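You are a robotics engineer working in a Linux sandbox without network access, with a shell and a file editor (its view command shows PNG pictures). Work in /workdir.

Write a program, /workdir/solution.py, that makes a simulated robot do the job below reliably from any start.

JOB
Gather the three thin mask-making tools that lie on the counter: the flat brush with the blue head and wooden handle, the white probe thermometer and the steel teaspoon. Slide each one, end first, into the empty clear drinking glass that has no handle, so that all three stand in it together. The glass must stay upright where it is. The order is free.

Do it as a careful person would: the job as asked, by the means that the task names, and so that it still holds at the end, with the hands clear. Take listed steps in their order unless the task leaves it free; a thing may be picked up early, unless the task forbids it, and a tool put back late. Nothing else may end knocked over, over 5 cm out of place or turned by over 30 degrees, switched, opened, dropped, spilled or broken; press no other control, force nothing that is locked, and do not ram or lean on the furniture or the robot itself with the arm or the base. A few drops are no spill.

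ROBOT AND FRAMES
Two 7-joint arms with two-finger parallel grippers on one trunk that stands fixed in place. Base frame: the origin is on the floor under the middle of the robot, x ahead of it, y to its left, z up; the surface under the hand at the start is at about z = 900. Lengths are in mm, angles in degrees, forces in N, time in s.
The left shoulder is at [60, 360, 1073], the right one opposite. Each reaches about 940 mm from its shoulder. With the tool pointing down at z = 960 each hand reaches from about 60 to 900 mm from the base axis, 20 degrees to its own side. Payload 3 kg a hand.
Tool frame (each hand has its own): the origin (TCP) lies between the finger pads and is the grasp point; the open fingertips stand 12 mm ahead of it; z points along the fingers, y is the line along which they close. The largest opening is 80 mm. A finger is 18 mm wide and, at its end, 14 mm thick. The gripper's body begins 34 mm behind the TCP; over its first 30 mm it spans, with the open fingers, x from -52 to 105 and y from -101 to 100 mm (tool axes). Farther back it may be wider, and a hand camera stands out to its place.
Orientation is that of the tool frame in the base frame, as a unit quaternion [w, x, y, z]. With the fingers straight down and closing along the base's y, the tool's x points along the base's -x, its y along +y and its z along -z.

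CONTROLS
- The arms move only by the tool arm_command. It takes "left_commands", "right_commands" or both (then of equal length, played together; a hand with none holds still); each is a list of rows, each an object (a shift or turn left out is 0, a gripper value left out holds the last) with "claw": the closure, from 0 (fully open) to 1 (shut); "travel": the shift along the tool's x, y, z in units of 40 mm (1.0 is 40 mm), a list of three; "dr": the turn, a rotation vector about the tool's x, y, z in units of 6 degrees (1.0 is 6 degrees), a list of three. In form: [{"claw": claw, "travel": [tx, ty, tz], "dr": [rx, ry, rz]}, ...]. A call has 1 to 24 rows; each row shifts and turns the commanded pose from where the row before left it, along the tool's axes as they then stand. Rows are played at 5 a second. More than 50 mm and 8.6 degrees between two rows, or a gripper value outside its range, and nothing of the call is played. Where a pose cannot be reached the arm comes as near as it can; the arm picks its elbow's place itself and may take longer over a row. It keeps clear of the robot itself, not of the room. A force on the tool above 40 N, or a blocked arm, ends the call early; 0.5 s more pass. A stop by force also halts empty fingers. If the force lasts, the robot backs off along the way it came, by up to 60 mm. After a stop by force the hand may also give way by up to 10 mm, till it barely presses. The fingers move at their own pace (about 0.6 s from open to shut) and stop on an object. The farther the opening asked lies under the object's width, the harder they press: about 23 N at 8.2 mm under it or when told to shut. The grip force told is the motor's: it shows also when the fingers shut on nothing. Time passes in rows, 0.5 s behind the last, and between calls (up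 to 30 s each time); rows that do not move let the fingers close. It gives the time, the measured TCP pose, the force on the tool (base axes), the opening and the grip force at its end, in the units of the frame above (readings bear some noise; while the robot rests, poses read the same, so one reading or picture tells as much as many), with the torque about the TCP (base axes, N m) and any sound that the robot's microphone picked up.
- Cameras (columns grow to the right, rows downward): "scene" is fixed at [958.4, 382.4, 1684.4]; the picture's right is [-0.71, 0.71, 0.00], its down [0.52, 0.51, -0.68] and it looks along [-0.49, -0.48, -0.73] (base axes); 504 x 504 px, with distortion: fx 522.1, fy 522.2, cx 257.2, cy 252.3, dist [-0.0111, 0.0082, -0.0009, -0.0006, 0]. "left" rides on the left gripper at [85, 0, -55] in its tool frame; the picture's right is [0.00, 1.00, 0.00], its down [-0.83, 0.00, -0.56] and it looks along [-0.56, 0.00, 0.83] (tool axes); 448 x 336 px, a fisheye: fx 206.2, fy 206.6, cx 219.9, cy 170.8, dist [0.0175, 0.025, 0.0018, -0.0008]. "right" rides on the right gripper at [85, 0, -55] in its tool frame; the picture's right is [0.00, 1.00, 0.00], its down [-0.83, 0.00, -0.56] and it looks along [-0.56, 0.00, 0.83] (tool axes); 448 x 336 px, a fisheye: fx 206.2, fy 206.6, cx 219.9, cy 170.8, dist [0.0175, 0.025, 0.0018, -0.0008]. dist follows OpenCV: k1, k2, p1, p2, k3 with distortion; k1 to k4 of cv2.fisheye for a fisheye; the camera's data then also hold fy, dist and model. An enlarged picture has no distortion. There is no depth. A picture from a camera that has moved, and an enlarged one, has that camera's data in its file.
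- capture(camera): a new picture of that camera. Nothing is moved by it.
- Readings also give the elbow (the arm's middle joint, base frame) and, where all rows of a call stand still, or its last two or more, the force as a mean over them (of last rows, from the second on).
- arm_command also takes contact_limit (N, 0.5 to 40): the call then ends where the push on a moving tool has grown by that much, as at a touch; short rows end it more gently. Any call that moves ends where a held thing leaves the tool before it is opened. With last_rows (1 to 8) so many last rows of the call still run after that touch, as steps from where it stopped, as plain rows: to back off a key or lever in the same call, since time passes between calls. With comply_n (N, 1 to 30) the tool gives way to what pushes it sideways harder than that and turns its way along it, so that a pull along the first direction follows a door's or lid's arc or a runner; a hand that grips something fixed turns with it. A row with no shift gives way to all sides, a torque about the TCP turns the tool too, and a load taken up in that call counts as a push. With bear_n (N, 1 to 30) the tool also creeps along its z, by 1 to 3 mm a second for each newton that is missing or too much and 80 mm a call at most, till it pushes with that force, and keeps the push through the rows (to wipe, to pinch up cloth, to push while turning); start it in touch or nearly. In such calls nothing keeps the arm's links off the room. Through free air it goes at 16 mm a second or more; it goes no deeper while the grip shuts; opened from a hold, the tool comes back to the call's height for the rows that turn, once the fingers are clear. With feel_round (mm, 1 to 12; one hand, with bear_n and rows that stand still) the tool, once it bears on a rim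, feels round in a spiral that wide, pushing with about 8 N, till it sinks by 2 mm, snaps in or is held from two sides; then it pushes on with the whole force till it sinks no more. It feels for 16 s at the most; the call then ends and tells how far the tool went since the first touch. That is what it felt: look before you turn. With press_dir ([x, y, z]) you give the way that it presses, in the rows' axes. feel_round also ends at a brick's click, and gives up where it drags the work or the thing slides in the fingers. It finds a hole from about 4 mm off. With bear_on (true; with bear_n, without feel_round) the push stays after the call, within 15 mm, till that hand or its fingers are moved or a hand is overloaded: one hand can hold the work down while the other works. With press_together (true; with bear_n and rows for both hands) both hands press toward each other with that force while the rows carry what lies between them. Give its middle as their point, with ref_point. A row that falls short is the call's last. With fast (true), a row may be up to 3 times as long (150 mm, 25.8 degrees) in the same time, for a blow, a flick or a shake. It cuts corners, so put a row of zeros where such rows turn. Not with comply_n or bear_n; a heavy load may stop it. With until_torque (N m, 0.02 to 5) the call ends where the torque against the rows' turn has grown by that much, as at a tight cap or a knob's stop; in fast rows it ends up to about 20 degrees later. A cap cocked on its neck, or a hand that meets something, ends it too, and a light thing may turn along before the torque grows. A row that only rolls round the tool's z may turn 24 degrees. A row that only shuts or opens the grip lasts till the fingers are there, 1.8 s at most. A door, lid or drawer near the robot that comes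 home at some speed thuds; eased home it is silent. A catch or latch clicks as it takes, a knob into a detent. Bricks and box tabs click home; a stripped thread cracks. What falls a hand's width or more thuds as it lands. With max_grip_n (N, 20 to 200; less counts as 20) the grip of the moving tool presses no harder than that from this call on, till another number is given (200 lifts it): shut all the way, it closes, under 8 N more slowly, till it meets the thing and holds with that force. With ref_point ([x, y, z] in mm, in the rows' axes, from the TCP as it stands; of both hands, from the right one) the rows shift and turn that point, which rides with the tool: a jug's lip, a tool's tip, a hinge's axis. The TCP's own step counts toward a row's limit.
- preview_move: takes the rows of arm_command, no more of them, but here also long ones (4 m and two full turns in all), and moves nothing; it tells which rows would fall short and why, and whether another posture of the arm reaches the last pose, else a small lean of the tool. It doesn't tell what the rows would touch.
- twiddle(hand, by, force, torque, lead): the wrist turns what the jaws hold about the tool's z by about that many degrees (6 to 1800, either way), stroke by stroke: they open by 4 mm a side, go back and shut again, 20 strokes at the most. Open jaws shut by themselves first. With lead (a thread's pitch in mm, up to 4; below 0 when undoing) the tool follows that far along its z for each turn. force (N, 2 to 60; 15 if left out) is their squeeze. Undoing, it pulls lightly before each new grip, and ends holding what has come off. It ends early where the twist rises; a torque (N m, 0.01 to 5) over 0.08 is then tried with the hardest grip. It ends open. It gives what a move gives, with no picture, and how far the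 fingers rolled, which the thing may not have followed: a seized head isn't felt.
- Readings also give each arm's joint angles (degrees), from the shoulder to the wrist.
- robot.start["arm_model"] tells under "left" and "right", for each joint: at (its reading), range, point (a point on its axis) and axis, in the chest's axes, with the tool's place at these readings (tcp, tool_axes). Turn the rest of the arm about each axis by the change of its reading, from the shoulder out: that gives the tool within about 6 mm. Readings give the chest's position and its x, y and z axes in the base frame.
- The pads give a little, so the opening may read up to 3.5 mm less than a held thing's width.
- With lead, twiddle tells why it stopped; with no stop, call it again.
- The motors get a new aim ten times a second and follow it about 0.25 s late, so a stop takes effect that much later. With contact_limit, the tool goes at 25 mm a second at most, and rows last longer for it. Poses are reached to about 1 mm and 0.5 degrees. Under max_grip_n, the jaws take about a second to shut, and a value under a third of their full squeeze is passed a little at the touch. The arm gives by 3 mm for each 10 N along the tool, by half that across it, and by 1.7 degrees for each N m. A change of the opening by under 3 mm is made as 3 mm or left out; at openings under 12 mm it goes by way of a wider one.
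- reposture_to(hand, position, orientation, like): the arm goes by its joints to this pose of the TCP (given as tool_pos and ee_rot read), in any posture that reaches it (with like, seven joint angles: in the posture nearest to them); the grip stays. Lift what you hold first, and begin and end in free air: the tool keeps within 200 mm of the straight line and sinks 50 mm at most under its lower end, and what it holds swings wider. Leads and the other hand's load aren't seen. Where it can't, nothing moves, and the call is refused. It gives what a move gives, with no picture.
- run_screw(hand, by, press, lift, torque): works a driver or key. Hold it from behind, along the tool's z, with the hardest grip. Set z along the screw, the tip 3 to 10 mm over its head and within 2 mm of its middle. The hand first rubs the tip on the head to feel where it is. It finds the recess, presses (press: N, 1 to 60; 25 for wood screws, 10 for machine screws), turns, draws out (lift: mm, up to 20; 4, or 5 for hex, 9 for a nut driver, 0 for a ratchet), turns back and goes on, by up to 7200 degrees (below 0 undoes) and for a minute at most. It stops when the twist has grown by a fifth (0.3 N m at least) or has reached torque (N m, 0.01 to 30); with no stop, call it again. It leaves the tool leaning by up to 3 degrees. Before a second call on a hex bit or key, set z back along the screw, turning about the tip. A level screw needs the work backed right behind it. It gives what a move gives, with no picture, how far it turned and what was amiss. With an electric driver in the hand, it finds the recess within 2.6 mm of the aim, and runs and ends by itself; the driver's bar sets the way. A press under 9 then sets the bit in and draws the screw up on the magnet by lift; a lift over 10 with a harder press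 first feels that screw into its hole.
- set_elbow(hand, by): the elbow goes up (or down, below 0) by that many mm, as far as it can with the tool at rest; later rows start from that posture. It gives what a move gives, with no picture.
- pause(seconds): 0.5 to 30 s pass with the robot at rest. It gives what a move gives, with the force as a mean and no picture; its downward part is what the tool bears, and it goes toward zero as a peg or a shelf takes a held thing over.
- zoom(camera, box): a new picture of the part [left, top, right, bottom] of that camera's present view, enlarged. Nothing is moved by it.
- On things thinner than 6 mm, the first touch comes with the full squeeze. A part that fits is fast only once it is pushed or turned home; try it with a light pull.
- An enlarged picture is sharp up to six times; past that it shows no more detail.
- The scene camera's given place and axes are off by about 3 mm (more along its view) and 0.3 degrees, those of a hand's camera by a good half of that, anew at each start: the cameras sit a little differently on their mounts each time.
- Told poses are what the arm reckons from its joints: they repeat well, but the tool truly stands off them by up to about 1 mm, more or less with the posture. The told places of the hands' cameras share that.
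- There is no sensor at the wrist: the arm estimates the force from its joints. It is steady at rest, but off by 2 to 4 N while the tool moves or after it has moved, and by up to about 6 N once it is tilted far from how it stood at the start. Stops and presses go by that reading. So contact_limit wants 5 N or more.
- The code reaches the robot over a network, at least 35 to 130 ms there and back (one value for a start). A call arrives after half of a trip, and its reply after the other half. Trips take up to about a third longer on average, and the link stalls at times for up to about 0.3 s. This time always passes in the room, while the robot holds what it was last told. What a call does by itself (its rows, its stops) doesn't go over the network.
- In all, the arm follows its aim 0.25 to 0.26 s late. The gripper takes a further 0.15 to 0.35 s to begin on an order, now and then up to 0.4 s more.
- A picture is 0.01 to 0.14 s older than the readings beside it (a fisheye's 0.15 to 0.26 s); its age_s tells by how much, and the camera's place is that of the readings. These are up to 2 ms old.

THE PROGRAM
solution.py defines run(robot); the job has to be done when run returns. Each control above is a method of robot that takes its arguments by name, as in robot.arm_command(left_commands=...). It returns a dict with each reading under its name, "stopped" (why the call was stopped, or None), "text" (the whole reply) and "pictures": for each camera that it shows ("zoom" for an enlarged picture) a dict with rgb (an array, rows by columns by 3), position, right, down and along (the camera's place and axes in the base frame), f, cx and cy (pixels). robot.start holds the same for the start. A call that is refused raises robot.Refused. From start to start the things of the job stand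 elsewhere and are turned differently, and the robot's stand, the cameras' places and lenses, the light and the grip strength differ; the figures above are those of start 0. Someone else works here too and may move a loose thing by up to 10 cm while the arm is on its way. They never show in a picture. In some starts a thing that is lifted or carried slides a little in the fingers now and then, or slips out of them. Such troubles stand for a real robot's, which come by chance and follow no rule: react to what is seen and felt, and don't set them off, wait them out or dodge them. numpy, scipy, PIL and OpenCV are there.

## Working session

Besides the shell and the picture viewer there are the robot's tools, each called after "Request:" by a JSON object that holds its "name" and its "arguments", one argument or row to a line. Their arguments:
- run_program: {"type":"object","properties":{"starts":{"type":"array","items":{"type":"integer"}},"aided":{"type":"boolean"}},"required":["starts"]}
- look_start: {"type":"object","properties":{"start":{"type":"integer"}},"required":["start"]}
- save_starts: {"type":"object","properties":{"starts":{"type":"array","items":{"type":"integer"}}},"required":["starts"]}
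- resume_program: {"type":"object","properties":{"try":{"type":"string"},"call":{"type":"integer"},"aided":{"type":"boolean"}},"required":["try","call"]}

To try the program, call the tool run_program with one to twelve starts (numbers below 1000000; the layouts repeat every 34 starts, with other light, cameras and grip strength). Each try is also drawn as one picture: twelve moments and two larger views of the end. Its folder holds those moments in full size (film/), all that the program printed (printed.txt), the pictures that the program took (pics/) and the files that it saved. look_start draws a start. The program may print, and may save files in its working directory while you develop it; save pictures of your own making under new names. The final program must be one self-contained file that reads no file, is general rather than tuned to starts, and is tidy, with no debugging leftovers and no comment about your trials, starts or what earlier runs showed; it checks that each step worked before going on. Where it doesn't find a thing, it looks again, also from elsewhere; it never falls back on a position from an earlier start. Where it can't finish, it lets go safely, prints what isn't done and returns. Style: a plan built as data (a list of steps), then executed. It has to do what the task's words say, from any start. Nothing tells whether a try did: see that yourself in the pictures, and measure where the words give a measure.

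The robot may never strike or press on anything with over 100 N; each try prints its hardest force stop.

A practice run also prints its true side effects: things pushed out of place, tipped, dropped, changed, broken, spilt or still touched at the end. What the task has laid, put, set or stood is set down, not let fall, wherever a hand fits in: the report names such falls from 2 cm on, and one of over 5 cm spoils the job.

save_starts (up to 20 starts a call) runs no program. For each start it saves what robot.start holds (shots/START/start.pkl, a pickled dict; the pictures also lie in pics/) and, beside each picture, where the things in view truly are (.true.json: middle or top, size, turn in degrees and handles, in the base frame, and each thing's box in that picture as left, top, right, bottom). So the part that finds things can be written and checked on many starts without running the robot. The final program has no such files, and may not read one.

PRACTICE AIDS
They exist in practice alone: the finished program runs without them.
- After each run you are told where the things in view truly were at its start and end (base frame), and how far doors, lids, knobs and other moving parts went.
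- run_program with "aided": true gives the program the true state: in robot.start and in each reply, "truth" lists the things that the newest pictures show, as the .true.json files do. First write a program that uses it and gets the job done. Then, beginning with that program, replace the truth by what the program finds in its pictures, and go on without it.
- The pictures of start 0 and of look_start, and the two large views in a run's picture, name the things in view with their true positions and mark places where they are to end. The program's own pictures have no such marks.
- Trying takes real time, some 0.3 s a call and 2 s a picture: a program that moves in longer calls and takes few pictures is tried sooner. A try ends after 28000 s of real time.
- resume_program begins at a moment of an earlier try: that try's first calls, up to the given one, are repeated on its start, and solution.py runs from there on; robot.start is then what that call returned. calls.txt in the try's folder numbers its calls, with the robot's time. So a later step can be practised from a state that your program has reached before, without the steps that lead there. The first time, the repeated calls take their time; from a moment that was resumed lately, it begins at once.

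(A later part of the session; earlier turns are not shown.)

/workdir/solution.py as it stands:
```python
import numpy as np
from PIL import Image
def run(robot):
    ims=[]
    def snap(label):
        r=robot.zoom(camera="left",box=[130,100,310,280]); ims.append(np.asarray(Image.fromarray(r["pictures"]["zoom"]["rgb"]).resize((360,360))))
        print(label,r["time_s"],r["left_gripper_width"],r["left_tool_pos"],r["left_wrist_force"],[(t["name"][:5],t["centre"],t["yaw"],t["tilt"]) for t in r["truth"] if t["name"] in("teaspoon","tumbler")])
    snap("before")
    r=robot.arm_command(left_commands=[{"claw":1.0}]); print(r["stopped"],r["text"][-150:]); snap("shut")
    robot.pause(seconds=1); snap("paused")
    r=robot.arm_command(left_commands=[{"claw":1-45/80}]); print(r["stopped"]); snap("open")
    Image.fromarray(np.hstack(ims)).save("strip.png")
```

View /workdir/dev/v.png

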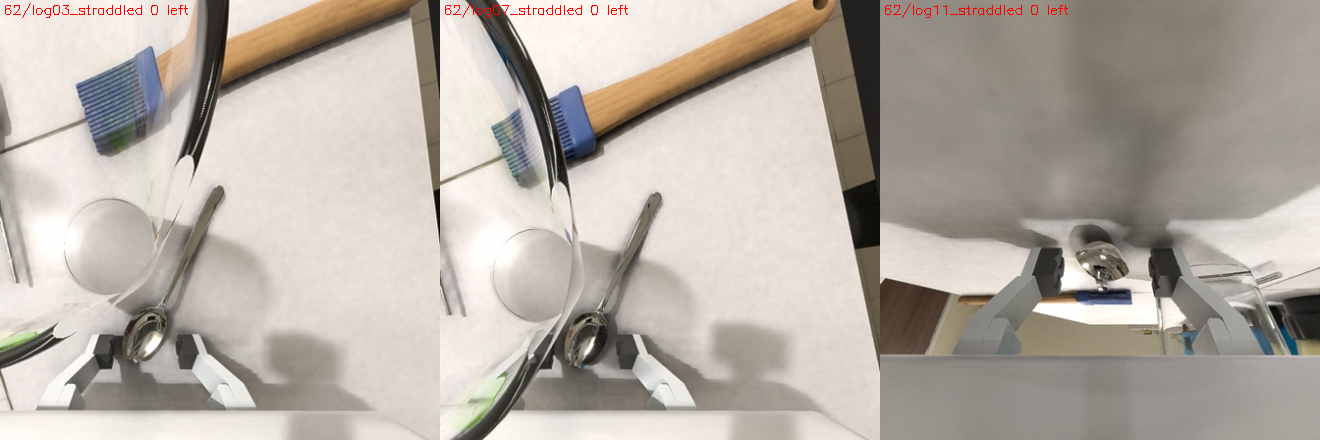

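```bash
cd /workdir; ls; wc -l src/*.py; cat dev/mk.sh; cat src/a_base.py src/b_things.py
```

```text
dev
pics
runs
shots
solution.py
src
start0
  141 src/a_base.py
  116 src/b_things.py
  125 src/c_arm.py
   59 src/d1_camera.py
  151 src/d2_view.py
  128 src/d3_figure.py
  129 src/d4_find.py
  146 src/d5_eyes.py
  289 src/e_plan.py
   59 src/f_body.py
  303 src/g_job.py
 1646 total
cd /workdir
if [ "$1" = final ]; then cat src/*.py > solution.py; else cat src/*.py dev/truthlib.py dev/spy.py > solution.py; fi
python3 -c "import ast;ast.parse(open('/workdir/solution.py').read())"
"""Stand the flat brush, the probe thermometer and the teaspoon in the drinking glass.

Lengths are in mm and angles in degrees. A pose is a 4 x 4 matrix in the base frame.
"""
from collections import Counter
from contextlib import suppress
from dataclasses import dataclass, field
from itertools import product

import cv2
import numpy as np
from scipy import ndimage, optimize
from scipy.spatial import cKDTree
from scipy.spatial.transform import Rotation

TOP = 900.0
UP = np.array([0.0, 0.0, 1.0])
DOWN = np.diag([-1.0, 1.0, -1.0])
SIDES = {"left": 1, "right": -1}


class Trouble(Exception):
    """A step did not work out."""


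def other(side):
    return "left" if side == "right" else "right"


# ---------------------------------------------------------------- geometry

def turn(vector):
    """Rotation matrices for rotation vectors in degrees."""
    vector = np.asarray(vector, float)
    flat = Rotation.from_rotvec(vector.reshape(-1, 3), degrees=True).as_matrix()
    return flat.reshape(vector.shape + (3,))


def about(axis, angle):
    return turn(np.asarray(angle, float)[..., None] * np.eye(3)["xyz".index(axis)])


def turn_of(matrix):
    """Rotation vectors in degrees for rotation matrices."""
    flat = Rotation.from_matrix(matrix.reshape(-1, 3, 3)).as_rotvec(degrees=True)
    return flat.reshape(matrix.shape[:-1])


def pose(rotation=np.eye(3), position=(0, 0, 0)):
    rotation, position = np.asarray(rotation, float), np.asarray(position, float)
    out = np.zeros(np.broadcast_shapes(rotation.shape[:-2], position.shape[:-1]) + (4, 4))
    out[..., :3, :3], out[..., :3, 3], out[..., 3, 3] = rotation, position, 1
    return out


def shifted(poses, shift):
    return pose(poses[..., :3, :3], poses[..., :3, 3] + shift)


def backed(poses, distance):
    """Hand poses drawn back along their fingers."""
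    return shifted(poses, -distance * poses[..., :3, 2])


def place(poses, points):
    """Points given in the poses' own axes, in the base frame."""
    return points @ np.swapaxes(poses[..., :3, :3], -1, -2) + poses[..., None, :3, 3]


def length(vectors):
    return np.sqrt(np.einsum("...i,...i", vectors, vectors))


def unit(vectors):
    return vectors / np.maximum(length(vectors), 1e-9)[..., None]


def heading(vectors):
    return np.degrees(np.arctan2(vectors[..., 1], vectors[..., 0]))


def wrapped(angle):
    return (angle + 180) % 360 - 180


def combinations(*ranges):
    return np.array(list(product(*ranges)), float)


def within(poses, goal, distance, angle):
    off = np.linalg.inv(poses) @ goal
    return (length(off[..., :3, 3]) < distance) & (length(turn_of(off[..., :3, :3])) < angle)


def circle(radius, count, height=0.0):
    angles = np.linspace(0, 2 * np.pi, count, endpoint=False)
    return np.stack([radius * np.cos(angles), radius * np.sin(angles), np.full(count, height)], -1)


def resampled(line, step):
    """Rows at even steps along a line; its first three columns give the length."""
    line = np.asarray(line, float)
    run = np.append(0, np.cumsum(length(np.diff(line[:, :3], axis=0))))
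    marks = np.linspace(0, run[-1], max(2, int(run[-1] / step) + 1))
    return np.stack([np.interp(marks, run, column) for column in line.T], -1)


def balls(points, radius):
    return np.concatenate([points, np.broadcast_to(radius, points.shape[:-1])[..., None]], -1)


def swing_twist(rotation):
    """A hand's orientation as a swing away from pointing down, after a twist about the vertical."""
    along = rotation[..., 2]
    tilt = np.degrees(np.arccos(np.clip(-along[..., 2], -1, 1)))
    swing = unit(np.cross(along, UP)) * tilt[..., None]
    return swing, heading((turn(-swing) @ rotation @ DOWN)[..., 0])


def between(first, last, share, laps=0):
    """Poses at these shares of the way; laps adds whole turns to the twist."""
    share = np.asarray(share, float)
    (swing0, twist0), (swing1, twist1) = swing_twist(first[..., :3, :3]), swing_twist(last[..., :3, :3])
    twist = twist0[..., None] + (wrapped(twist1 - twist0) + 360 * laps)[..., None] * share

    def mix(a, b):
        return a[..., None, :] + (b - a)[..., None, :] * share[:, None]

    return pose(turn(mix(swing0, swing1)) @ about("z", twist) @ DOWN, mix(first[..., :3, 3], last[..., :3, 3]))


def refined(way, step, angle):
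    """The way with poses put in between, so that no step is longer than given."""
    out = [way[:1]]
    for first, last in zip(way[:-1], way[1:]):
        span = max(length(last[:3, 3] - first[:3, 3]) / step,
                   length(turn_of(first[:3, :3].T @ last[:3, :3])) / angle)
        count = max(1, int(np.ceil(span)))
        out.append(between(first, last, np.arange(1, count + 1) / count))
    return np.concatenate(out)


# ---------------------------------------------------------------- the things

GLASS_FLOOR, GLASS_HEIGHT, GLASS_WALL = 11.0, 92.0, 2.6
GLASS_INSIDE = (32.0, 36.4)
RIM_RADIUS, RIM_HEIGHT = 37.7, 91.0


@dataclass
class Attitude:
    """A way for a tool to lie, and how it can be pinched then."""
    holds: list         # x of a grip, the end (+1 or -1) that then goes into the glass, how much worse than the best
    shifts: list        # x of further grips that can move it on the counter, the best first
    rolls: tuple        # how far the hand may lean sideways when it grips
    skews: dict = field(default_factory=dict)       # x of a round part: how far from square across it may be pinched
    lie: np.ndarray = field(default_factory=pose)   # the tool's pose in axes that lie flat on the counter


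@dataclass
class Tool:
    """A tool in its own axes: x along it to the working end, z up from the counter when it lies face up."""
    name: str
    sections: list      # x, half width, bottom, top
    attitudes: list

    def __post_init__(self):
        self.sections = np.array(self.sections, float)
        self.half = self.sections[-1, 0]
        rows = []
        for x in np.linspace(2 - self.half, self.half - 2, int(self.half / 2.5)):
            width, bottom, top = self.section(x)
            radius = max(1.7, min(width, (top - bottom) / 2, self.half - abs(x)))
            spread = max(0.0, width - radius)
            across = np.linspace(-spread, spread, 1 + int(np.ceil(spread / 4.5))) if spread > 1 else [0.0]
            rows += [(x, y, (bottom + top) / 2, radius) for y in across]
        self.balls = np.array(rows)

    def section(self, x):
        return [np.interp(x, self.sections[:, 0], column) for column in self.sections[:, 1:].T]

    def spine(self, x):
        _, bottom, top = self.section(x)
        return np.stack([x, np.zeros_like(x), (bottom + top) / 2], -1)

    def tip(self, end):
        return self.spine(np.array(end * self.half))

    def width(self, x):
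        """What the pads meet when they shut at x."""
        return 2 * self.section(x + np.linspace(-8, 8, 9))[0].max()

    def attitude(self, lies):
        return max(self.attitudes, key=lambda attitude: attitude.lie[2, :3] @ lies[2, :3])

    def at(self, poses):
        return balls(place(poses, self.balls[:, :3]), self.balls[:, 3])


SPOON = Tool("teaspoon",
             [(-70, 2, 1.5, 3.5), (-66, 4.9, 1, 3.2), (-55, 4.7, 0, 2.3), (-40, 4.1, 2, 4.3), (-20, 3.2, 5.3, 7.6),
              (0, 2.4, 8.8, 11), (18, 1.8, 11.5, 14), (25, 3, 11, 13), (30, 7.5, 7, 12), (38, 12.5, 2, 12),
              (48, 14, 0, 11), (58, 12, 2, 11), (66, 7, 6, 10), (70, 2, 8, 10)],
             [Attitude([(50, -1, 0)], [-28, -12, -62], rolls=(0, -4, 4), skews={50: (0, -14, 14, -26, 26)}),
              Attitude([(-45, 1, 0), (-57, 1, 3)], [-28, -12, 4], rolls=(0, -4, 4),
                       lie=pose(about("y", 4.4) @ about("x", 180), (0, 0, 15.4)))])
BRUSH = Tool("flat brush",
             [(-103, 2.5, 1, 9), (-100, 6.5, 0.5, 9.5), (-95, 8.5, 0.5, 9.5), (-10, 8.5, 0.5, 9.5), (20, 10.2, 0.5, 9.5),
              (45.5, 13, 0.5, 9.5), (46, 17.5, 0, 11), (61, 17.5, 0, 11), (62, 16.7, 1, 10), (103, 16.7, 1, 10)],
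             [Attitude([(53, -1, 0), (-50, 1, 8), (-75, 1, 8)], [10, -20, -90], rolls=(0, -5, 5))])
THERMOMETER = Tool("probe thermometer",
                   [(-98, 9, 2, 13), (-95, 12, 0, 15), (-26, 12, 0, 15), (-23.2, 9, 2, 13), (-23, 5.5, 2, 13),
                    (-11.2, 3.5, 4, 11), (-11, 1.75, 5.7, 9.3), (98, 1.75, 5.7, 9.3)],
                   [Attitude([(-60, 1, 0), (-42, 1, 1), (-80, 1, 1), (30, -1, 12), (55, -1, 13)], [-88, 5, 80],
                             rolls=(0, -6, 6, -11, 11))])
TOOLS = {tool.name: tool for tool in (SPOON, BRUSH, THERMOMETER)}


def glass_inside(height):
    return np.interp(height, (GLASS_FLOOR, GLASS_HEIGHT), GLASS_INSIDE)


def wall_gap(tool_balls):
    """Least distance from the glass's wall; the balls are given from the middle of its foot."""
    radius, height = np.hypot(tool_balls[..., 0], tool_balls[..., 1]), tool_balls[..., 2]
    inward = glass_inside(height) - radius
    over_rim = np.hypot(np.maximum(np.abs(inward + GLASS_WALL / 2) - GLASS_WALL / 2, 0), height - GLASS_HEIGHT)
    return (np.where(height < GLASS_HEIGHT, inward, over_rim) - tool_balls[..., 3]).min(-1)


NOTHING = np.zeros((0, 4))
GLASS_BALLS = np.concatenate([balls(circle(RIM_RADIUS, 40, RIM_HEIGHT - 1), 2.0)]
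                             + [balls(circle(glass_inside(z) - 5, 14, z), 9.0) for z in (12, 30, 48, 64, 79)])
JUG_HANDLE = resampled([(64, 0, 191), (102, 0, 190), (102, 0, 117), (56, 0, 87)], 9)
JUG_BALLS = np.concatenate([balls(np.outer((25, 60, 95, 130, 165), UP), 61.0), balls(circle(61, 28, 217), 7.0),
                            balls(circle(50, 18, 198), 13.0), balls(JUG_HANDLE, 11.0)])
LID_BALLS = np.concatenate([balls(circle(57, 22, 11), 13.0), balls(circle(36, 10, 13), 13.0), [(0, 0, 27, 24)]])


@dataclass
class World:
    """What the robot knows of the counter."""
    glass: np.ndarray = None                        # the middle of its foot
    lying: dict = field(default_factory=dict)       # tool's name: pose on the counter
    standing: dict = field(default_factory=dict)    # tool's name: pose in the glass
    clutter: np.ndarray = field(default_factory=NOTHING.copy)  # balls that cover everything else
    idle_arm: dict = field(default_factory=dict)    # working side: balls that cover the other arm
    edge: float = 0.0                               # x of the counter's front edge

    def obstacles(self, side=None, tool=None):
        """Balls that cover all that this side's arm must not touch when it works with this tool."""
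        parts = [self.clutter, self.idle_arm.get(side, NOTHING)]
        parts += [TOOLS[name].at(at) for name, at in {**self.lying, **self.standing}.items() if TOOLS[name] is not tool]
        if self.glass is not None:
            parts.append(GLASS_BALLS + np.append(self.glass, 0))
        return np.concatenate(parts)
```

```bash
cd /workdir; cat src/e_plan.py
```

```text
# ---------------------------------------------------------------- planning grips and ways

HOVER, LIFT, STANDOFF = 70.0, 45.0, 30.0
FINGER_ROOM = 9.0
TIP_CLEARANCE = 1.5
UNFIT = 1e6
# The hand's camera ahead (1) or behind (-1), and how far the fingers slant toward the leading end.
SLANTS = [*product([1], (-12, 0, 10, 20, 30)), *product([-1], (-12, 0, 10, 20))]
STEEP_SLANTS = [*product((1, -1), (0, 12, 24, 36))]


def shortfall(value, least, ample, weight):
    """A cost that sets in under an ample value and rules out anything under the least."""
    return np.where(value < least, UNFIT, weight * np.clip((ample - value) / (ample - least), 0, 1) ** 2)


@dataclass
class Grip:
    side: str
    tool: Tool
    attitude: Attitude  # how the tool lay
    x: float            # where along the tool
    end: int            # the end that goes into the glass
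    hand: np.ndarray    # the hand's pose in the tool's axes
    cost: float

    @property
    def kind(self):
        return self.tool.name, self.side, self.x

    @property
    def width(self):
        return self.tool.width(self.x)

    @property
    def opening(self):
        return self.width + 2 * FINGER_ROOM

    @property
    def load(self):
        """The tool's balls in the hand's axes."""
        return self.tool.at(np.linalg.inv(self.hand))


def grips_of(tool, attitude, side, holds, slants):
    """The ways to pinch a lying tool."""
    holds = [(*hold, skew) for hold in holds for skew in attitude.skews.get(hold[0], [0])]
    for (x, end, cost, skew), (camera, slant), roll in product(holds, slants, attitude.rolls):
        rotation = about("z", skew) @ about("x", roll) @ about("y", -end * slant) @ about("z", 180 * (camera * end > 0)) @ DOWN
        tips = np.array(list(product((-9, 9), np.array([-1, 1]) * (tool.width(x) / 2 + FINGER_ROOM + 14), [12])))
        height = TIP_CLEARANCE - (tips @ rotation.T)[:, 2].min()
        middle = place(attitude.lie, tool.spine(np.array([x])))[0]
        hand = pose(rotation, middle + rotation[:, 2] * (height - middle[2]) / rotation[2, 2])
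        yield Grip(side, tool, attitude, x, end, np.linalg.inv(attitude.lie) @ hand,
                   cost + abs(slant) / 12 + abs(roll) / 2 + abs(skew) / 2)


def varied(grips, count):
    """The best of these grips, where each counts for less the more of its sort come before it."""
    before, ranks = Counter(), []
    for grip in grips:
        sort = grip.side, grip.end, grip.hand[0, 0] > 0
        ranks.append(grip.cost + 0.4 * before[sort])
        before[sort] += 1
    return [grips[i] for i in np.argsort(ranks)[:count]]


def stands_of(tool, end):
    """Poses of a tool with this end on the glass's floor, leaning toward +x, and how much lean each lacks."""
    leans, feet = np.arange(0, 40, 2.0), np.arange(0, 30, 1.5)
    found = []
    for spin, aside in product(range(0, 360, 30), (-14, -7, 0, 7, 14)):
        rotation = about("y", leans) @ about("z", spin) @ about("y", 90 * end)
        poses = pose(rotation[:, None], np.stack([-feet, np.full_like(feet, aside), 0 * feet], -1) - (rotation @ tool.tip(end))[:, None])
        cover = tool.at(poses)
        lift = GLASS_FLOOR - (cover[..., 2] - cover[..., 3]).min(-1)
        poses[..., 2, 3] += lift
        cover[..., 2] += lift[..., None]
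        fits = wall_gap(cover) >= 3
        most = np.nonzero(fits.any(1))[0].max(initial=-1)
        found += [(poses[i, np.nonzero(fits[i])[0][-1]], leans[i]) for i in (most, most - 3, most - 7) if i >= 0 and fits[i].any()]
    leans = np.array([lean for _, lean in found])
    return np.array([at for at, _ in found]), leans.max() - leans


def slides_to(tool, end, stands):
    """Ways of a tool from over the glass's mouth down to these stands, from the middle of the glass's foot."""
    tip = place(stands, tool.tip(end)[None])[:, 0]
    axis = -end * stands[:, :3, 0]
    lean = np.degrees(np.arccos(np.clip(axis[:, 2], -1, 1)))
    rotation = turn(unit(np.cross(axis, UP)) * np.minimum(lean, 7)[:, None]) @ stands[:, :3, :3]
    near = tip * [0.8, 0.8, 1] + 10 * UP
    over = tip - unit(axis * [1, 1, 0]) * np.einsum("ni,ni->n", tip, unit(axis * [1, 1, 0]))[:, None]
    over = (over + 12 * axis) * [0.8, 0.8, 0] + (GLASS_HEIGHT + 22) * UP
    tips = over[:, None] + np.linspace(0, 1, 8)[:, None] * (near - over)[:, None]
    down = pose(rotation[:, None], tips - (rotation @ tool.tip(end))[:, None])
    return np.concatenate([down, stands[:, None]], 1)


class Planner:
    """Chooses grips, stands and ways that keep clear of everything known and of the joints' ends."""

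    def __init__(self, start, world):
        self.arms = {side: ArmModel(start, side) for side in SIDES}
        self.world = world
        self.stands = {}
        self.joints = {}            # side: the arm's joint angles as they stand
        self.barred = []            # tools and stands that they could not be slid down to
        self.failures = Counter()   # kind of grip: how often it has come to nothing

    def arm_cost(self, side, followed, obstacles, least_slack=5):
        joints, miss = followed
        arm = self.arms[side]
        links = arm.links(joints[:, ::2])
        gap = np.minimum(ball_gap(links, obstacles), (links[..., 2] - links[..., 3]).min(-1) - TOP).min(-1)
        return (shortfall(arm.slack(joints).min(1), least_slack, 30, 8) + shortfall(gap, 5, 40, 4) + UNFIT * (miss > 1))

    def pick_costs(self, grips, lies, least_gap):
        """What it costs to come down on a tool that lies so with each grip; all are of one hand."""
        obstacles = self.world.obstacles(grips[0].side, grips[0].tool)
        hands = lies @ np.array([grip.hand for grip in grips])
        ways = np.stack([backed(hands, distance) for distance in (HOVER, HOVER / 2, 0)], 1)
        gaps = np.array([hand_gap(way, grip.opening, obstacles).min() for way, grip in zip(ways, grips)])
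        return (shortfall(gaps, least_gap, 25, 10) + 4 * np.maximum(6 - gaps, 0) + shortfall(hand_height(hands), 12, 20, 1)
                + self.arm_cost(grips[0].side, self.arms[grips[0].side].reach(ways), obstacles))

    def picks(self, tool, lies, holds, slants, least_gap):
        """The grips that can take a tool that lies so, the best first."""
        grips = []
        for side in SIDES:
            options = list(grips_of(tool, tool.attitude(lies), side, holds, slants))
            for grip, cost in zip(options, self.pick_costs(options, lies, least_gap)):
                grip.cost += cost + 3 * self.failures[grip.kind] + max(0, -SIDES[side] * lies[1, 3] - 100) / 40
            grips += [grip for grip in options if grip.cost < UNFIT]
        return sorted(grips, key=lambda grip: grip.cost)

    def slides(self, tool, end):
        """Ways of a tool into the glass that pass what is in it and round it, with their costs."""
        if (tool.name, end) not in self.stands:
            stands, lacking = stands_of(tool, end)
            ways = slides_to(tool, end, stands)
            costs = lacking / 3 + shortfall(wall_gap(tool.at(ways[:, :-1])).min(1), 4, 10, 3)
            self.stands[tool.name, end] = ways[costs < UNFIT], costs[costs < UNFIT]
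        ways, costs = self.stands[tool.name, end]
        headings = np.arange(0, 360, 15.0)
        ways = (pose(about("z", headings), self.world.glass)[:, None, None] @ ways).reshape(-1, *ways.shape[1:])
        costs = np.tile(costs, len(headings))
        final = tool.at(ways[:, -1])
        costs = costs + shortfall(ball_gap(final, self.world.clutter), 8, 30, 6)
        costs = costs + self.hindrance(tool, place(ways[:, -1], tool.tip(-end)[None])[:, 0])
        for failed, stand in self.barred:
            if failed is tool:
                costs = costs + shortfall(length(final[..., :3] - tool.at(stand)[:, :3]).mean(-1), 5, 30, 12)
        if self.world.standing:
            inmates = np.concatenate([TOOLS[name].at(at) for name, at in self.world.standing.items()])
            gap = ball_gap(final, inmates)
            for step in range(ways.shape[1] - 1):
                hopeful = gap > -1
                gap[hopeful] = np.minimum(gap[hopeful], ball_gap(tool.at(ways[hopeful, step]), inmates))
            costs = costs + shortfall(gap, -1, 12, 25)
        return ways[costs < UNFIT], costs[costs < UNFIT]

    def hindrance(self, tool, tops):
        """How much a standing tool's top would be in the way of fetching the others."""
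        cost = np.zeros(len(tops))
        outward = tops - self.world.glass
        stature = np.clip((outward[:, 2] - 110) / 50, 0, 1)
        for name, lies in self.world.lying.items():
            if name != tool.name:
                cost += shortfall(length((tops - lies[:3, 3])[:, :2]), 0, 200, 12)
                shoulder = min((arm.shoulder for arm in self.arms.values()), key=lambda point: length(point - lies[:3, 3]))
                cost += 4 * np.maximum(0, np.cos(np.radians(heading(outward) - heading(shoulder - self.world.glass))))
        return cost * stature

    def insertions(self, grip, slides, limit=120):
        """Those of these slides that the hand can make with this grip, with their costs, the best first."""
        ways, costs = slides
        hands = ways[:, -1] @ grip.hand
        arm, obstacles = self.arms[grip.side], self.world.obstacles(grip.side, grip.tool)
        tilt = np.degrees(np.arccos(np.clip(-hands[:, 2, 2], -1, 1)))
        wrist = hands[:, :3, 3] - 217 * hands[:, :3, 2] - arm.shoulder
        costs = (costs + shortfall(-tilt, -95, -45, 8) + shortfall(-length(wrist), -800, -680, 6)
                 + shortfall(hand_height(hands), 15, 40, 4))
        order = np.argsort(costs)[:12 * limit]
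        order = order[costs[order] < UNFIT]
        costs = costs[order] + shortfall(hand_gap(hands[order], grip.opening, obstacles), 6, 25, 10)
        best = np.argsort(costs)[:limit]
        best = best[costs[best] < UNFIT]
        if len(best) == 0:
            return []
        ways, costs = ways[order[best]] @ grip.hand, costs[best]
        away = np.stack([backed(ways[:, -1], distance) for distance in (20, 45)], 1)
        gap = np.minimum(hand_gap(ways[:, :-1:2], grip.width, obstacles).min(1), hand_gap(away, grip.opening, obstacles).min(1))
        costs = costs + shortfall(gap, 6, 20, 4)
        costs = costs + self.arm_cost(grip.side, arm.reach(np.concatenate([ways[:, ::4], away[:, 1:]], 1)), obstacles)
        return [(costs[i], ways[i] @ np.linalg.inv(grip.hand)) for i in np.argsort(costs) if costs[i] < UNFIT]

    def has_way(self, grip, lies, slides=()):
        """Whether the hand can get to the tool from where it is, and from there to one of these slides, if any are given."""
        arm, joints = self.arms[grip.side], self.joints[grip.side]
        obstacles, hand = self.world.obstacles(grip.side, grip.tool), lies @ grip.hand
        way = self.transit(grip.side, joints, arm.forward(joints)[0], backed(hand, HOVER), grip.opening, obstacles)
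        if way is None or not slides:
            return way is not None
        lifted = shifted(hand, LIFT * UP)
        joints = arm.follow(joints, np.concatenate([way, [lifted]])[None])[0][0, -1]
        return any(self.transit(grip.side, joints, lifted, shifted(slide[0] @ grip.hand, STANDOFF * UP), grip.width,
                                obstacles, grip.load) is not None for slide in slides)

    def best_grip(self, tool, lies):
        """The grip that takes a tool best from where it lies into the glass, with the whole cost in it; or None."""
        grips, options = self.picks(tool, lies, tool.attitude(lies).holds, SLANTS, 6), []
        slides = {end: self.slides(tool, end) for end in {grip.end for grip in grips}}
        for grip in varied(grips, 32):
            insertions = self.insertions(grip, slides[grip.end])
            if insertions:
                grip.cost += insertions[0][0]
                options.append((grip, [slide for _, slide in insertions[:12:4]]))
        options.sort(key=lambda option: option[0].cost)
        return next((grip for grip, ways in options[:12] if self.has_way(grip, lies, ways)), None)

    def shifting_grip(self, tool, lies):
        """The best grip for moving a tool to another place on the counter, or None."""
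        attitude = tool.attitude(lies)
        costs = {x: 8 + 6 * rank for rank, x in enumerate(attitude.shifts)} | {x: cost / 2 for x, _, cost in attitude.holds}
        holds = [(x, end, cost) for x, cost in costs.items() for end in (1, -1)]
        grips = varied(self.picks(tool, lies, holds, STEEP_SLANTS, 1), 12)
        return next((grip for grip in grips if self.has_way(grip, lies) and self.rests(grip)), None)

    def rests(self, grip):
        """Free places on the counter where the held tool can be laid: the best one for each way that it may point."""
        arm, obstacles = self.arms[grip.side], self.world.obstacles(grip.side, grip.tool)
        spots = np.array(list(product(self.world.edge + np.arange(60, 270, 40), np.arange(-450, 451, 50), [TOP])), float)
        found = []
        for yaw in range(0, 360, 30):
            places = pose(about("z", yaw), spots) @ grip.attitude.lie
            cover, apart = grip.tool.at(places), length(spots - self.world.glass)
            costs = (shortfall(ball_gap(cover, obstacles), 30, 59, 6) + shortfall(apart, 150, 260, 12)
                     + shortfall(cover[..., 0].min(-1) - self.world.edge, 20, 70, 6)
                     + shortfall(hand_gap(places @ grip.hand, grip.opening, obstacles), 15, 50, 6)
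                     + (apart + length(spots - arm.shoulder)) / 60)
            order = np.argsort(costs)[:12]
            ways = np.stack([shifted(places[order] @ grip.hand, height * UP) for height in (HOVER, 0)], 1)
            costs = costs[order] + self.arm_cost(grip.side, arm.reach(ways), obstacles)
            found.append((costs.min(), places[order[costs.argmin()]]))
        return sorted((rest for rest in found if rest[0] < UNFIT), key=lambda rest: rest[0])

    def best_rests(self, grip):
        """Places to lay the held tool, those first from which it goes best into the glass."""
        def whole_cost(rest):
            again = self.best_grip(grip.tool, rest[1])
            return rest[0] + (again.cost if again else UNFIT)

        return [lies for _, lies in sorted(self.rests(grip)[:6], key=whole_cost)]

    def transit(self, side, joints, first, last, opening, obstacles, load=None):
        """The best way through free air between two poses of a hand, or None."""
        arm = self.arms[side]
        inward = unit((arm.shoulder - (first[:3, 3] + last[:3, 3]) / 2) * [1, 1, 0])
        ways, costs = [], []
        for rise, pull, lap in product((0, 50, 110, 180), (0, -70, 90, 200), (0, -1, 1)):
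            level = max(first[2, 3], last[2, 3]) + rise
            begin = shifted(first, UP * min(level - first[2, 3], 1.5 * rise))
            end = shifted(last, UP * min(level - last[2, 3], rise))
            shares = np.arange(1, 25) / 24
            across = shifted(between(begin, end, shares, lap), np.sin(np.pi * shares)[:, None] * pull * inward)
            short = np.arange(1, 5) / 4
            ways.append(np.concatenate([between(first, begin, short), across, between(end, last, short)]))
            costs.append(rise / 40 + abs(pull) / 60 + 3 * abs(lap))
        ways, costs = np.array(ways), np.array(costs)
        ends = np.array([first, last])

        def clear(gaps, gaps_at_ends, ample):
            """Clearance is asked for as soon as the hand is away from the ends of its way."""
            away = length(ways[:, :, None, :3, 3] - ends[:, :3, 3]).clip(0, 90) / 90
            wanted = (np.minimum(gaps_at_ends, ample) * (1 - away) + ample * away).min(-1)
            return shortfall((gaps - wanted).min(1), -0.65 * ample, 0, 10) + UNFIT * (gaps.min(1) < min(3, gaps_at_ends.min() - 1))

        costs += clear(hand_gap(ways, opening, obstacles), hand_gap(ends, opening, obstacles), 40)
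        costs += clear(hand_height(ways), hand_height(ends), 60)
        if load is not None:
            carried, at_ends = (balls(place(hands, load[:, :3]), load[:, 3]) for hands in (ways, ends))
            costs += clear(ball_gap(carried, obstacles), ball_gap(at_ends, obstacles), 30)
            costs += clear(carried[..., 2].min(-1) - TOP, at_ends[..., 2].min(-1) - TOP, 40)
            costs += np.clip(self.world.edge + 80 - carried[..., 0].mean(-1), 0, None).mean(1) / 5
        costs += self.arm_cost(side, arm.follow(joints, ways), obstacles, min(2, arm.slack(joints) - 1))
        return ways[costs.argmin()] if costs.min() < UNFIT else None
```

```bash
cd /workdir; cat src/g_job.py
```

```text
# ---------------------------------------------------------------- the steps

ROUNDS, SEARCHES = 16, 3
LOOKOUTS = [((450, 260, 1350), (860, 260, TOP)), ((520, 560, 1350), (860, 400, TOP)), ((530, 220, 1310), (900, 200, TOP))]


class Job:
    """The steps of the job. Each checks its outcome, and raises Trouble where that is amiss."""

    def __init__(self, robot):
        self.body = Body(robot)
        self.world = World()
        self.planner = Planner(robot.start, self.world)
        self.eyes = Eyes(Cameras(self.body, self.planner.arms), self.world)
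        self.grip = None                # how the tool in the hand is held
        self.tried = None               # the kind of grip that was tried last
        self.by_touch = False           # whether the fingers shut without a last look
        self.slide = None               # the held tool's way into the glass
        self.balks = 0                  # how often it has failed to go in with this grip
        self.setbacks = Counter()       # tool's name: how often it has given trouble

    # -- moving

    def must(self, stopped):
        if stopped:
            raise Trouble(stopped)

    def note_arms(self):
        for side in SIDES:
            self.planner.joints[side] = self.body.joints(side)
            self.world.idle_arm[other(side)] = self.planner.arms[side].cover(self.body.joints(side))

    def holds(self, side):
        return self.grip is not None and self.grip.side == side

    def way_to(self, side, goal, tool=None):
        self.note_arms()
        return self.planner.transit(side, self.body.joints(side), self.body.hand(side), goal, self.body.opening(side),
                                    self.world.obstacles(side, tool), self.grip.load if self.holds(side) else None)

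    def follow(self, side, way):
        self.must(self.body.move(side, way, *((25, 6) if self.holds(side) else (35, 7))))

    def travel(self, side, goal, tool=None):
        if not within(self.body.hand(side), goal, 3, 1.5):
            way = self.way_to(side, goal, tool)
            if way is None:
                raise Trouble(f"no free way for the {side} hand")
            self.follow(side, way)

    def stand_by(self, side, goal):
        """Bring an empty hand to a pose high over the counter, with the arm in an easy posture."""
        arm, hand = self.planner.arms[side], self.body.hand(side)
        if not within(hand, goal, 3, 1.5):
            way = self.way_to(side, goal)
            self.follow(side, shifted(hand, (goal[2, 3] - hand[2, 3]) * UP) if way is None else way)
        easy = arm.reach(goal[None, None])[0][0, -1]
        if np.abs(self.body.joints(side) - easy).max() > 45:
            self.body.reposture(side, goal, easy)
        if self.body.opening(side) < 70:
            self.body.open_to(side, 80)

    def post(self, side):
        """Where a hand waits and watches the glass."""
        x, y, _ = self.world.glass
        return aimed(np.array([np.clip(x - 200, 430, 600), y + 420 * SIDES[side], 1330]), self.world.glass + 140 * UP)

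    def wait_at_post(self, side):
        if not within(self.body.hand(side), self.post(side), 25, 5) or self.body.opening(side) < 70:
            self.stand_by(side, self.post(side))

    def lowest_first(self):
        return sorted(SIDES, key=lambda side: self.body.hand(side)[2, 3])

    # -- looking

    def survey(self):
        """Find the glass, the tools and all that stands round them, from other places too if need be."""
        self.world.lying.clear()
        for lookout, target in LOOKOUTS:
            for side in self.lowest_first():
                mirror = np.array([1, SIDES[side], 1])
                self.stand_by(side, aimed(lookout * mirror, target * mirror))
            if self.eyes.survey():
                self.inspect_glass()
                if len(self.world.lying) + len(self.world.standing) == len(TOOLS):
                    return
        if self.world.glass is None or not self.world.lying:
            raise Trouble("the glass or a tool is not to be seen")

    def inspect_glass(self):
        for side in self.lowest_first():
            self.wait_at_post(side)
        self.eyes.inspect_glass()
        self.note_arms()

    def check_hold(self):
        """Make sure that the tool is still in the fingers. Tells whether it can be seen how it sits there."""
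        if self.body.shut_on_nothing(self.grip.side):
            raise Trouble(f"the {self.grip.tool.name} has slipped out")
        return self.eyes.look_at_held(self.grip, self.body.hand(self.grip.side))

    # -- handling

    def straddle(self, grip):
        """Bring the open fingers down round the tool; tells whether it then lies between them.

        Seen end on, a tool is hard to make out. If it proves not to have moved, the next try goes by touch alone.
        """
        side, tool = grip.side, grip.tool
        planned = self.world.lying[tool.name]
        self.wait_at_post(other(side))
        self.body.open_to(side, grip.opening)
        self.travel(side, backed(planned @ grip.hand, HOVER), tool)
        lies = self.eyes.look_again(tool, side)
        if not within(lies, planned, 9, 6):
            return False
        hand = lies @ grip.hand
        for way, step, limit in (([backed(hand, 50), backed(hand, 20)], 5, 10), (backed(hand, 3), 3, 6),
                                 ([hand, shifted(hand, -7 * UP)], 1, 6)):
            if self.body.move(side, way, step=step, contact_limit=limit):
                break
        counter = self.body.hand(side)[2, 3] - hand[2, 3] + TIP_CLEARANCE
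        if counter < 4:
            self.must(self.body.move(side, shifted(hand, max(counter, -3) * UP)))
            if self.by_touch or self.eyes.straddled(grip):
                return True
        self.must(self.body.move(side, backed(hand, HOVER), step=15))
        self.by_touch = within(self.eyes.look_again(tool, side), lies, 6, 4)
        return False

    def pinch(self, tool, choose):
        """Take a tool off the counter with the grip that choose gives for where it lies."""
        self.by_touch = False
        for _ in range(5):
            self.note_arms()
            grip = choose(tool, self.world.lying[tool.name])
            if grip is None:
                raise Trouble(f"no grip suits the {tool.name} where it lies")
            self.tried = grip.kind
            if self.straddle(grip):
                break
        else:
            raise Trouble(f"the fingers do not get round the {tool.name}")
        self.body.open_to(grip.side, 0)
        if self.body.shut_on_nothing(grip.side) or not -12 < self.body.opening(grip.side) - grip.width < 4:
            raise Trouble(f"the fingers did not shut on the {tool.name}")
        self.grip, self.balks = grip, 0
        del self.world.lying[tool.name]
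        self.must(self.body.move(grip.side, shifted(self.body.hand(grip.side), LIFT * UP), step=12))
        self.check_hold()

    def release(self):
        """Open the fingers and draw them back."""
        side, hand = self.grip.side, self.body.hand(self.grip.side)
        self.body.open_to(side, self.grip.opening)
        self.grip = None
        self.must(self.body.move(side, backed(hand, 45), step=8))
        self.must(self.body.move(side, backed(hand, HOVER), step=15))

    def take(self, tool):
        self.pinch(tool, self.planner.best_grip)

    def take_to_move(self, tool):
        self.pinch(tool, self.planner.shifting_grip)

    def lay_down(self, tool):
        """Lay the held tool on a free part of the counter, where it is good to take."""
        side = self.grip.side
        for lies in self.planner.best_rests(self.grip):
            way = self.way_to(side, shifted(lies @ self.grip.hand, HOVER * UP), tool)
            if way is not None:
                break
        else:
            raise Trouble(f"there is no free place for the {tool.name}")
        self.follow(side, way)
        self.check_hold()
        hand = lies @ self.grip.hand
        self.must(self.body.move(side, [shifted(hand, HOVER * UP), shifted(hand, 25 * UP)], step=12, angle=4))
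        self.body.move(side, shifted(hand, -10 * UP), step=1.5, contact_limit=6)
        self.world.lying[tool.name] = lies
        self.release()
        self.eyes.look_again(tool, side)

    def bring(self, tool):
        """Carry the tool over the glass's mouth, and look at both there."""
        grip, side = self.grip, self.grip.side
        self.balks += 1
        for _ in range(5):
            ways, costs = self.planner.slides(tool, grip.end)
            near = within(shifted(ways[:, 0] @ grip.hand, STANDOFF * UP), self.body.hand(side), 30, 12)
            for _, self.slide in self.planner.insertions(grip, (ways, costs + 6 * ~near))[:8]:
                over = shifted(self.slide[0] @ grip.hand, STANDOFF * UP)
                if within(over, self.body.hand(side), 30, 12):
                    return
                way = self.way_to(side, over, tool)
                if way is not None:
                    break
            else:
                raise Trouble(f"no way takes the {tool.name} into the glass as it is held")
            self.follow(side, way)
            if not self.eyes.glass_unmoved():
                self.eyes.inspect_glass()
            if not self.check_hold():
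                raise Trouble(f"the {tool.name} cannot be made out in the fingers")
        raise Trouble(f"the {tool.name} does not stay put in the fingers")

    def slide_in(self, tool):
        """Slide the tool down till its end is felt on the glass's floor; draw it out again if it is held up."""
        side, way = self.grip.side, self.slide @ self.grip.hand
        over = shifted(way[0], STANDOFF * UP)
        self.must(self.body.move(side, [over, way[0]], step=12, angle=4))
        self.body.move(side, [*way[1:], shifted(way[-1], -6 * UP)], step=3, angle=1.5, contact_limit=6)
        self.body.call("pause", seconds=0.5)
        height = self.body.hand(side)[2, 3]
        if self.body.shut_on_nothing(side):
            raise Trouble(f"the {tool.name} has slipped out")
        if height > way[-1, 2, 3] + 12:
            self.planner.barred.append((tool, self.slide[-1]))
            self.must(self.body.move(side, [*way[way[:, 2, 3] > height][::-1], over], step=8, angle=3))
            raise Trouble(f"the {tool.name} was held up on its way into the glass")

    def let_go(self, tool):
        self.world.standing[tool.name] = self.body.hand(self.grip.side) @ np.linalg.inv(self.grip.hand)
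        self.release()

    def confirm(self, tool):
        expected = set(self.world.standing)
        self.inspect_glass()
        missing = expected - set(self.world.standing)
        if missing:
            raise Trouble(f"the {' and the '.join(missing)} cannot be seen to stand in the glass")

    def note_setback(self, tool):
        self.setbacks[tool.name if tool else "search"] += 1
        self.planner.failures[self.tried] += 1
        self.tried = self.grip and self.grip.kind

    def recover(self):
        """Feel whether a tool is still held, and draw empty hands back from what they were at."""
        self.body.call("pause", seconds=1)
        if self.grip and self.body.shut_on_nothing(self.grip.side):
            self.grip = None
        for side in SIDES:
            hand = self.body.hand(side)
            if not self.holds(side) and hand[2, 3] < TOP + 260:
                self.body.open_to(side, max(self.body.opening(side), 45))
                self.body.move(side, backed(hand, HOVER), step=12)

    def take_stock(self):
        self.recover()
        if self.grip:
            self.check_hold()
        else:
            self.survey()

    def give_up(self):
        """Put down what is still held and take the hands away."""
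        self.recover()
        if self.grip:
            self.lay_down(self.grip.tool)
        if self.world.glass is not None:
            self.inspect_glass()


def make_plan(job):
    """The steps that are left, as pairs of a step and the tool that it is for."""
    insert = [Job.bring, Job.slide_in, Job.let_go, Job.confirm]
    plan = []
    if job.grip:
        afresh = [Job.lay_down, Job.take] if job.balks >= 2 else []
        plan += [(step, job.grip.tool) for step in afresh + insert]
    waiting = [tool for tool in TOOLS.values() if tool.name in job.world.lying]
    for tool in sorted(waiting, key=lambda tool: job.setbacks[tool.name] // 3):
        awkward = not plan and job.planner.best_grip(tool, job.world.lying[tool.name]) is None
        move_first = [Job.take_to_move, Job.lay_down] if awkward else []
        plan += [(step, tool) for step in move_first + [Job.take] + insert]
    return plan


def run(robot):
    job = Job(robot)
    for _ in range(ROUNDS):
        tool = None
        try:
            job.take_stock()
            for step, tool in make_plan(job):
                step(job, tool)
        except Trouble as trouble:
            print(f"Trouble: {trouble}")
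            job.note_setback(tool)
        else:
            if len(job.world.standing) == len(TOOLS):
                print("Done: all three tools stand in the glass.")
                return
        if job.setbacks["search"] == SEARCHES:
            break
    try:
        job.give_up()
    except Trouble as trouble:
        print(f"Trouble: {trouble}")
    print("Not seen to stand in the glass:", ", ".join(name for name in TOOLS if name not in job.world.standing))
```

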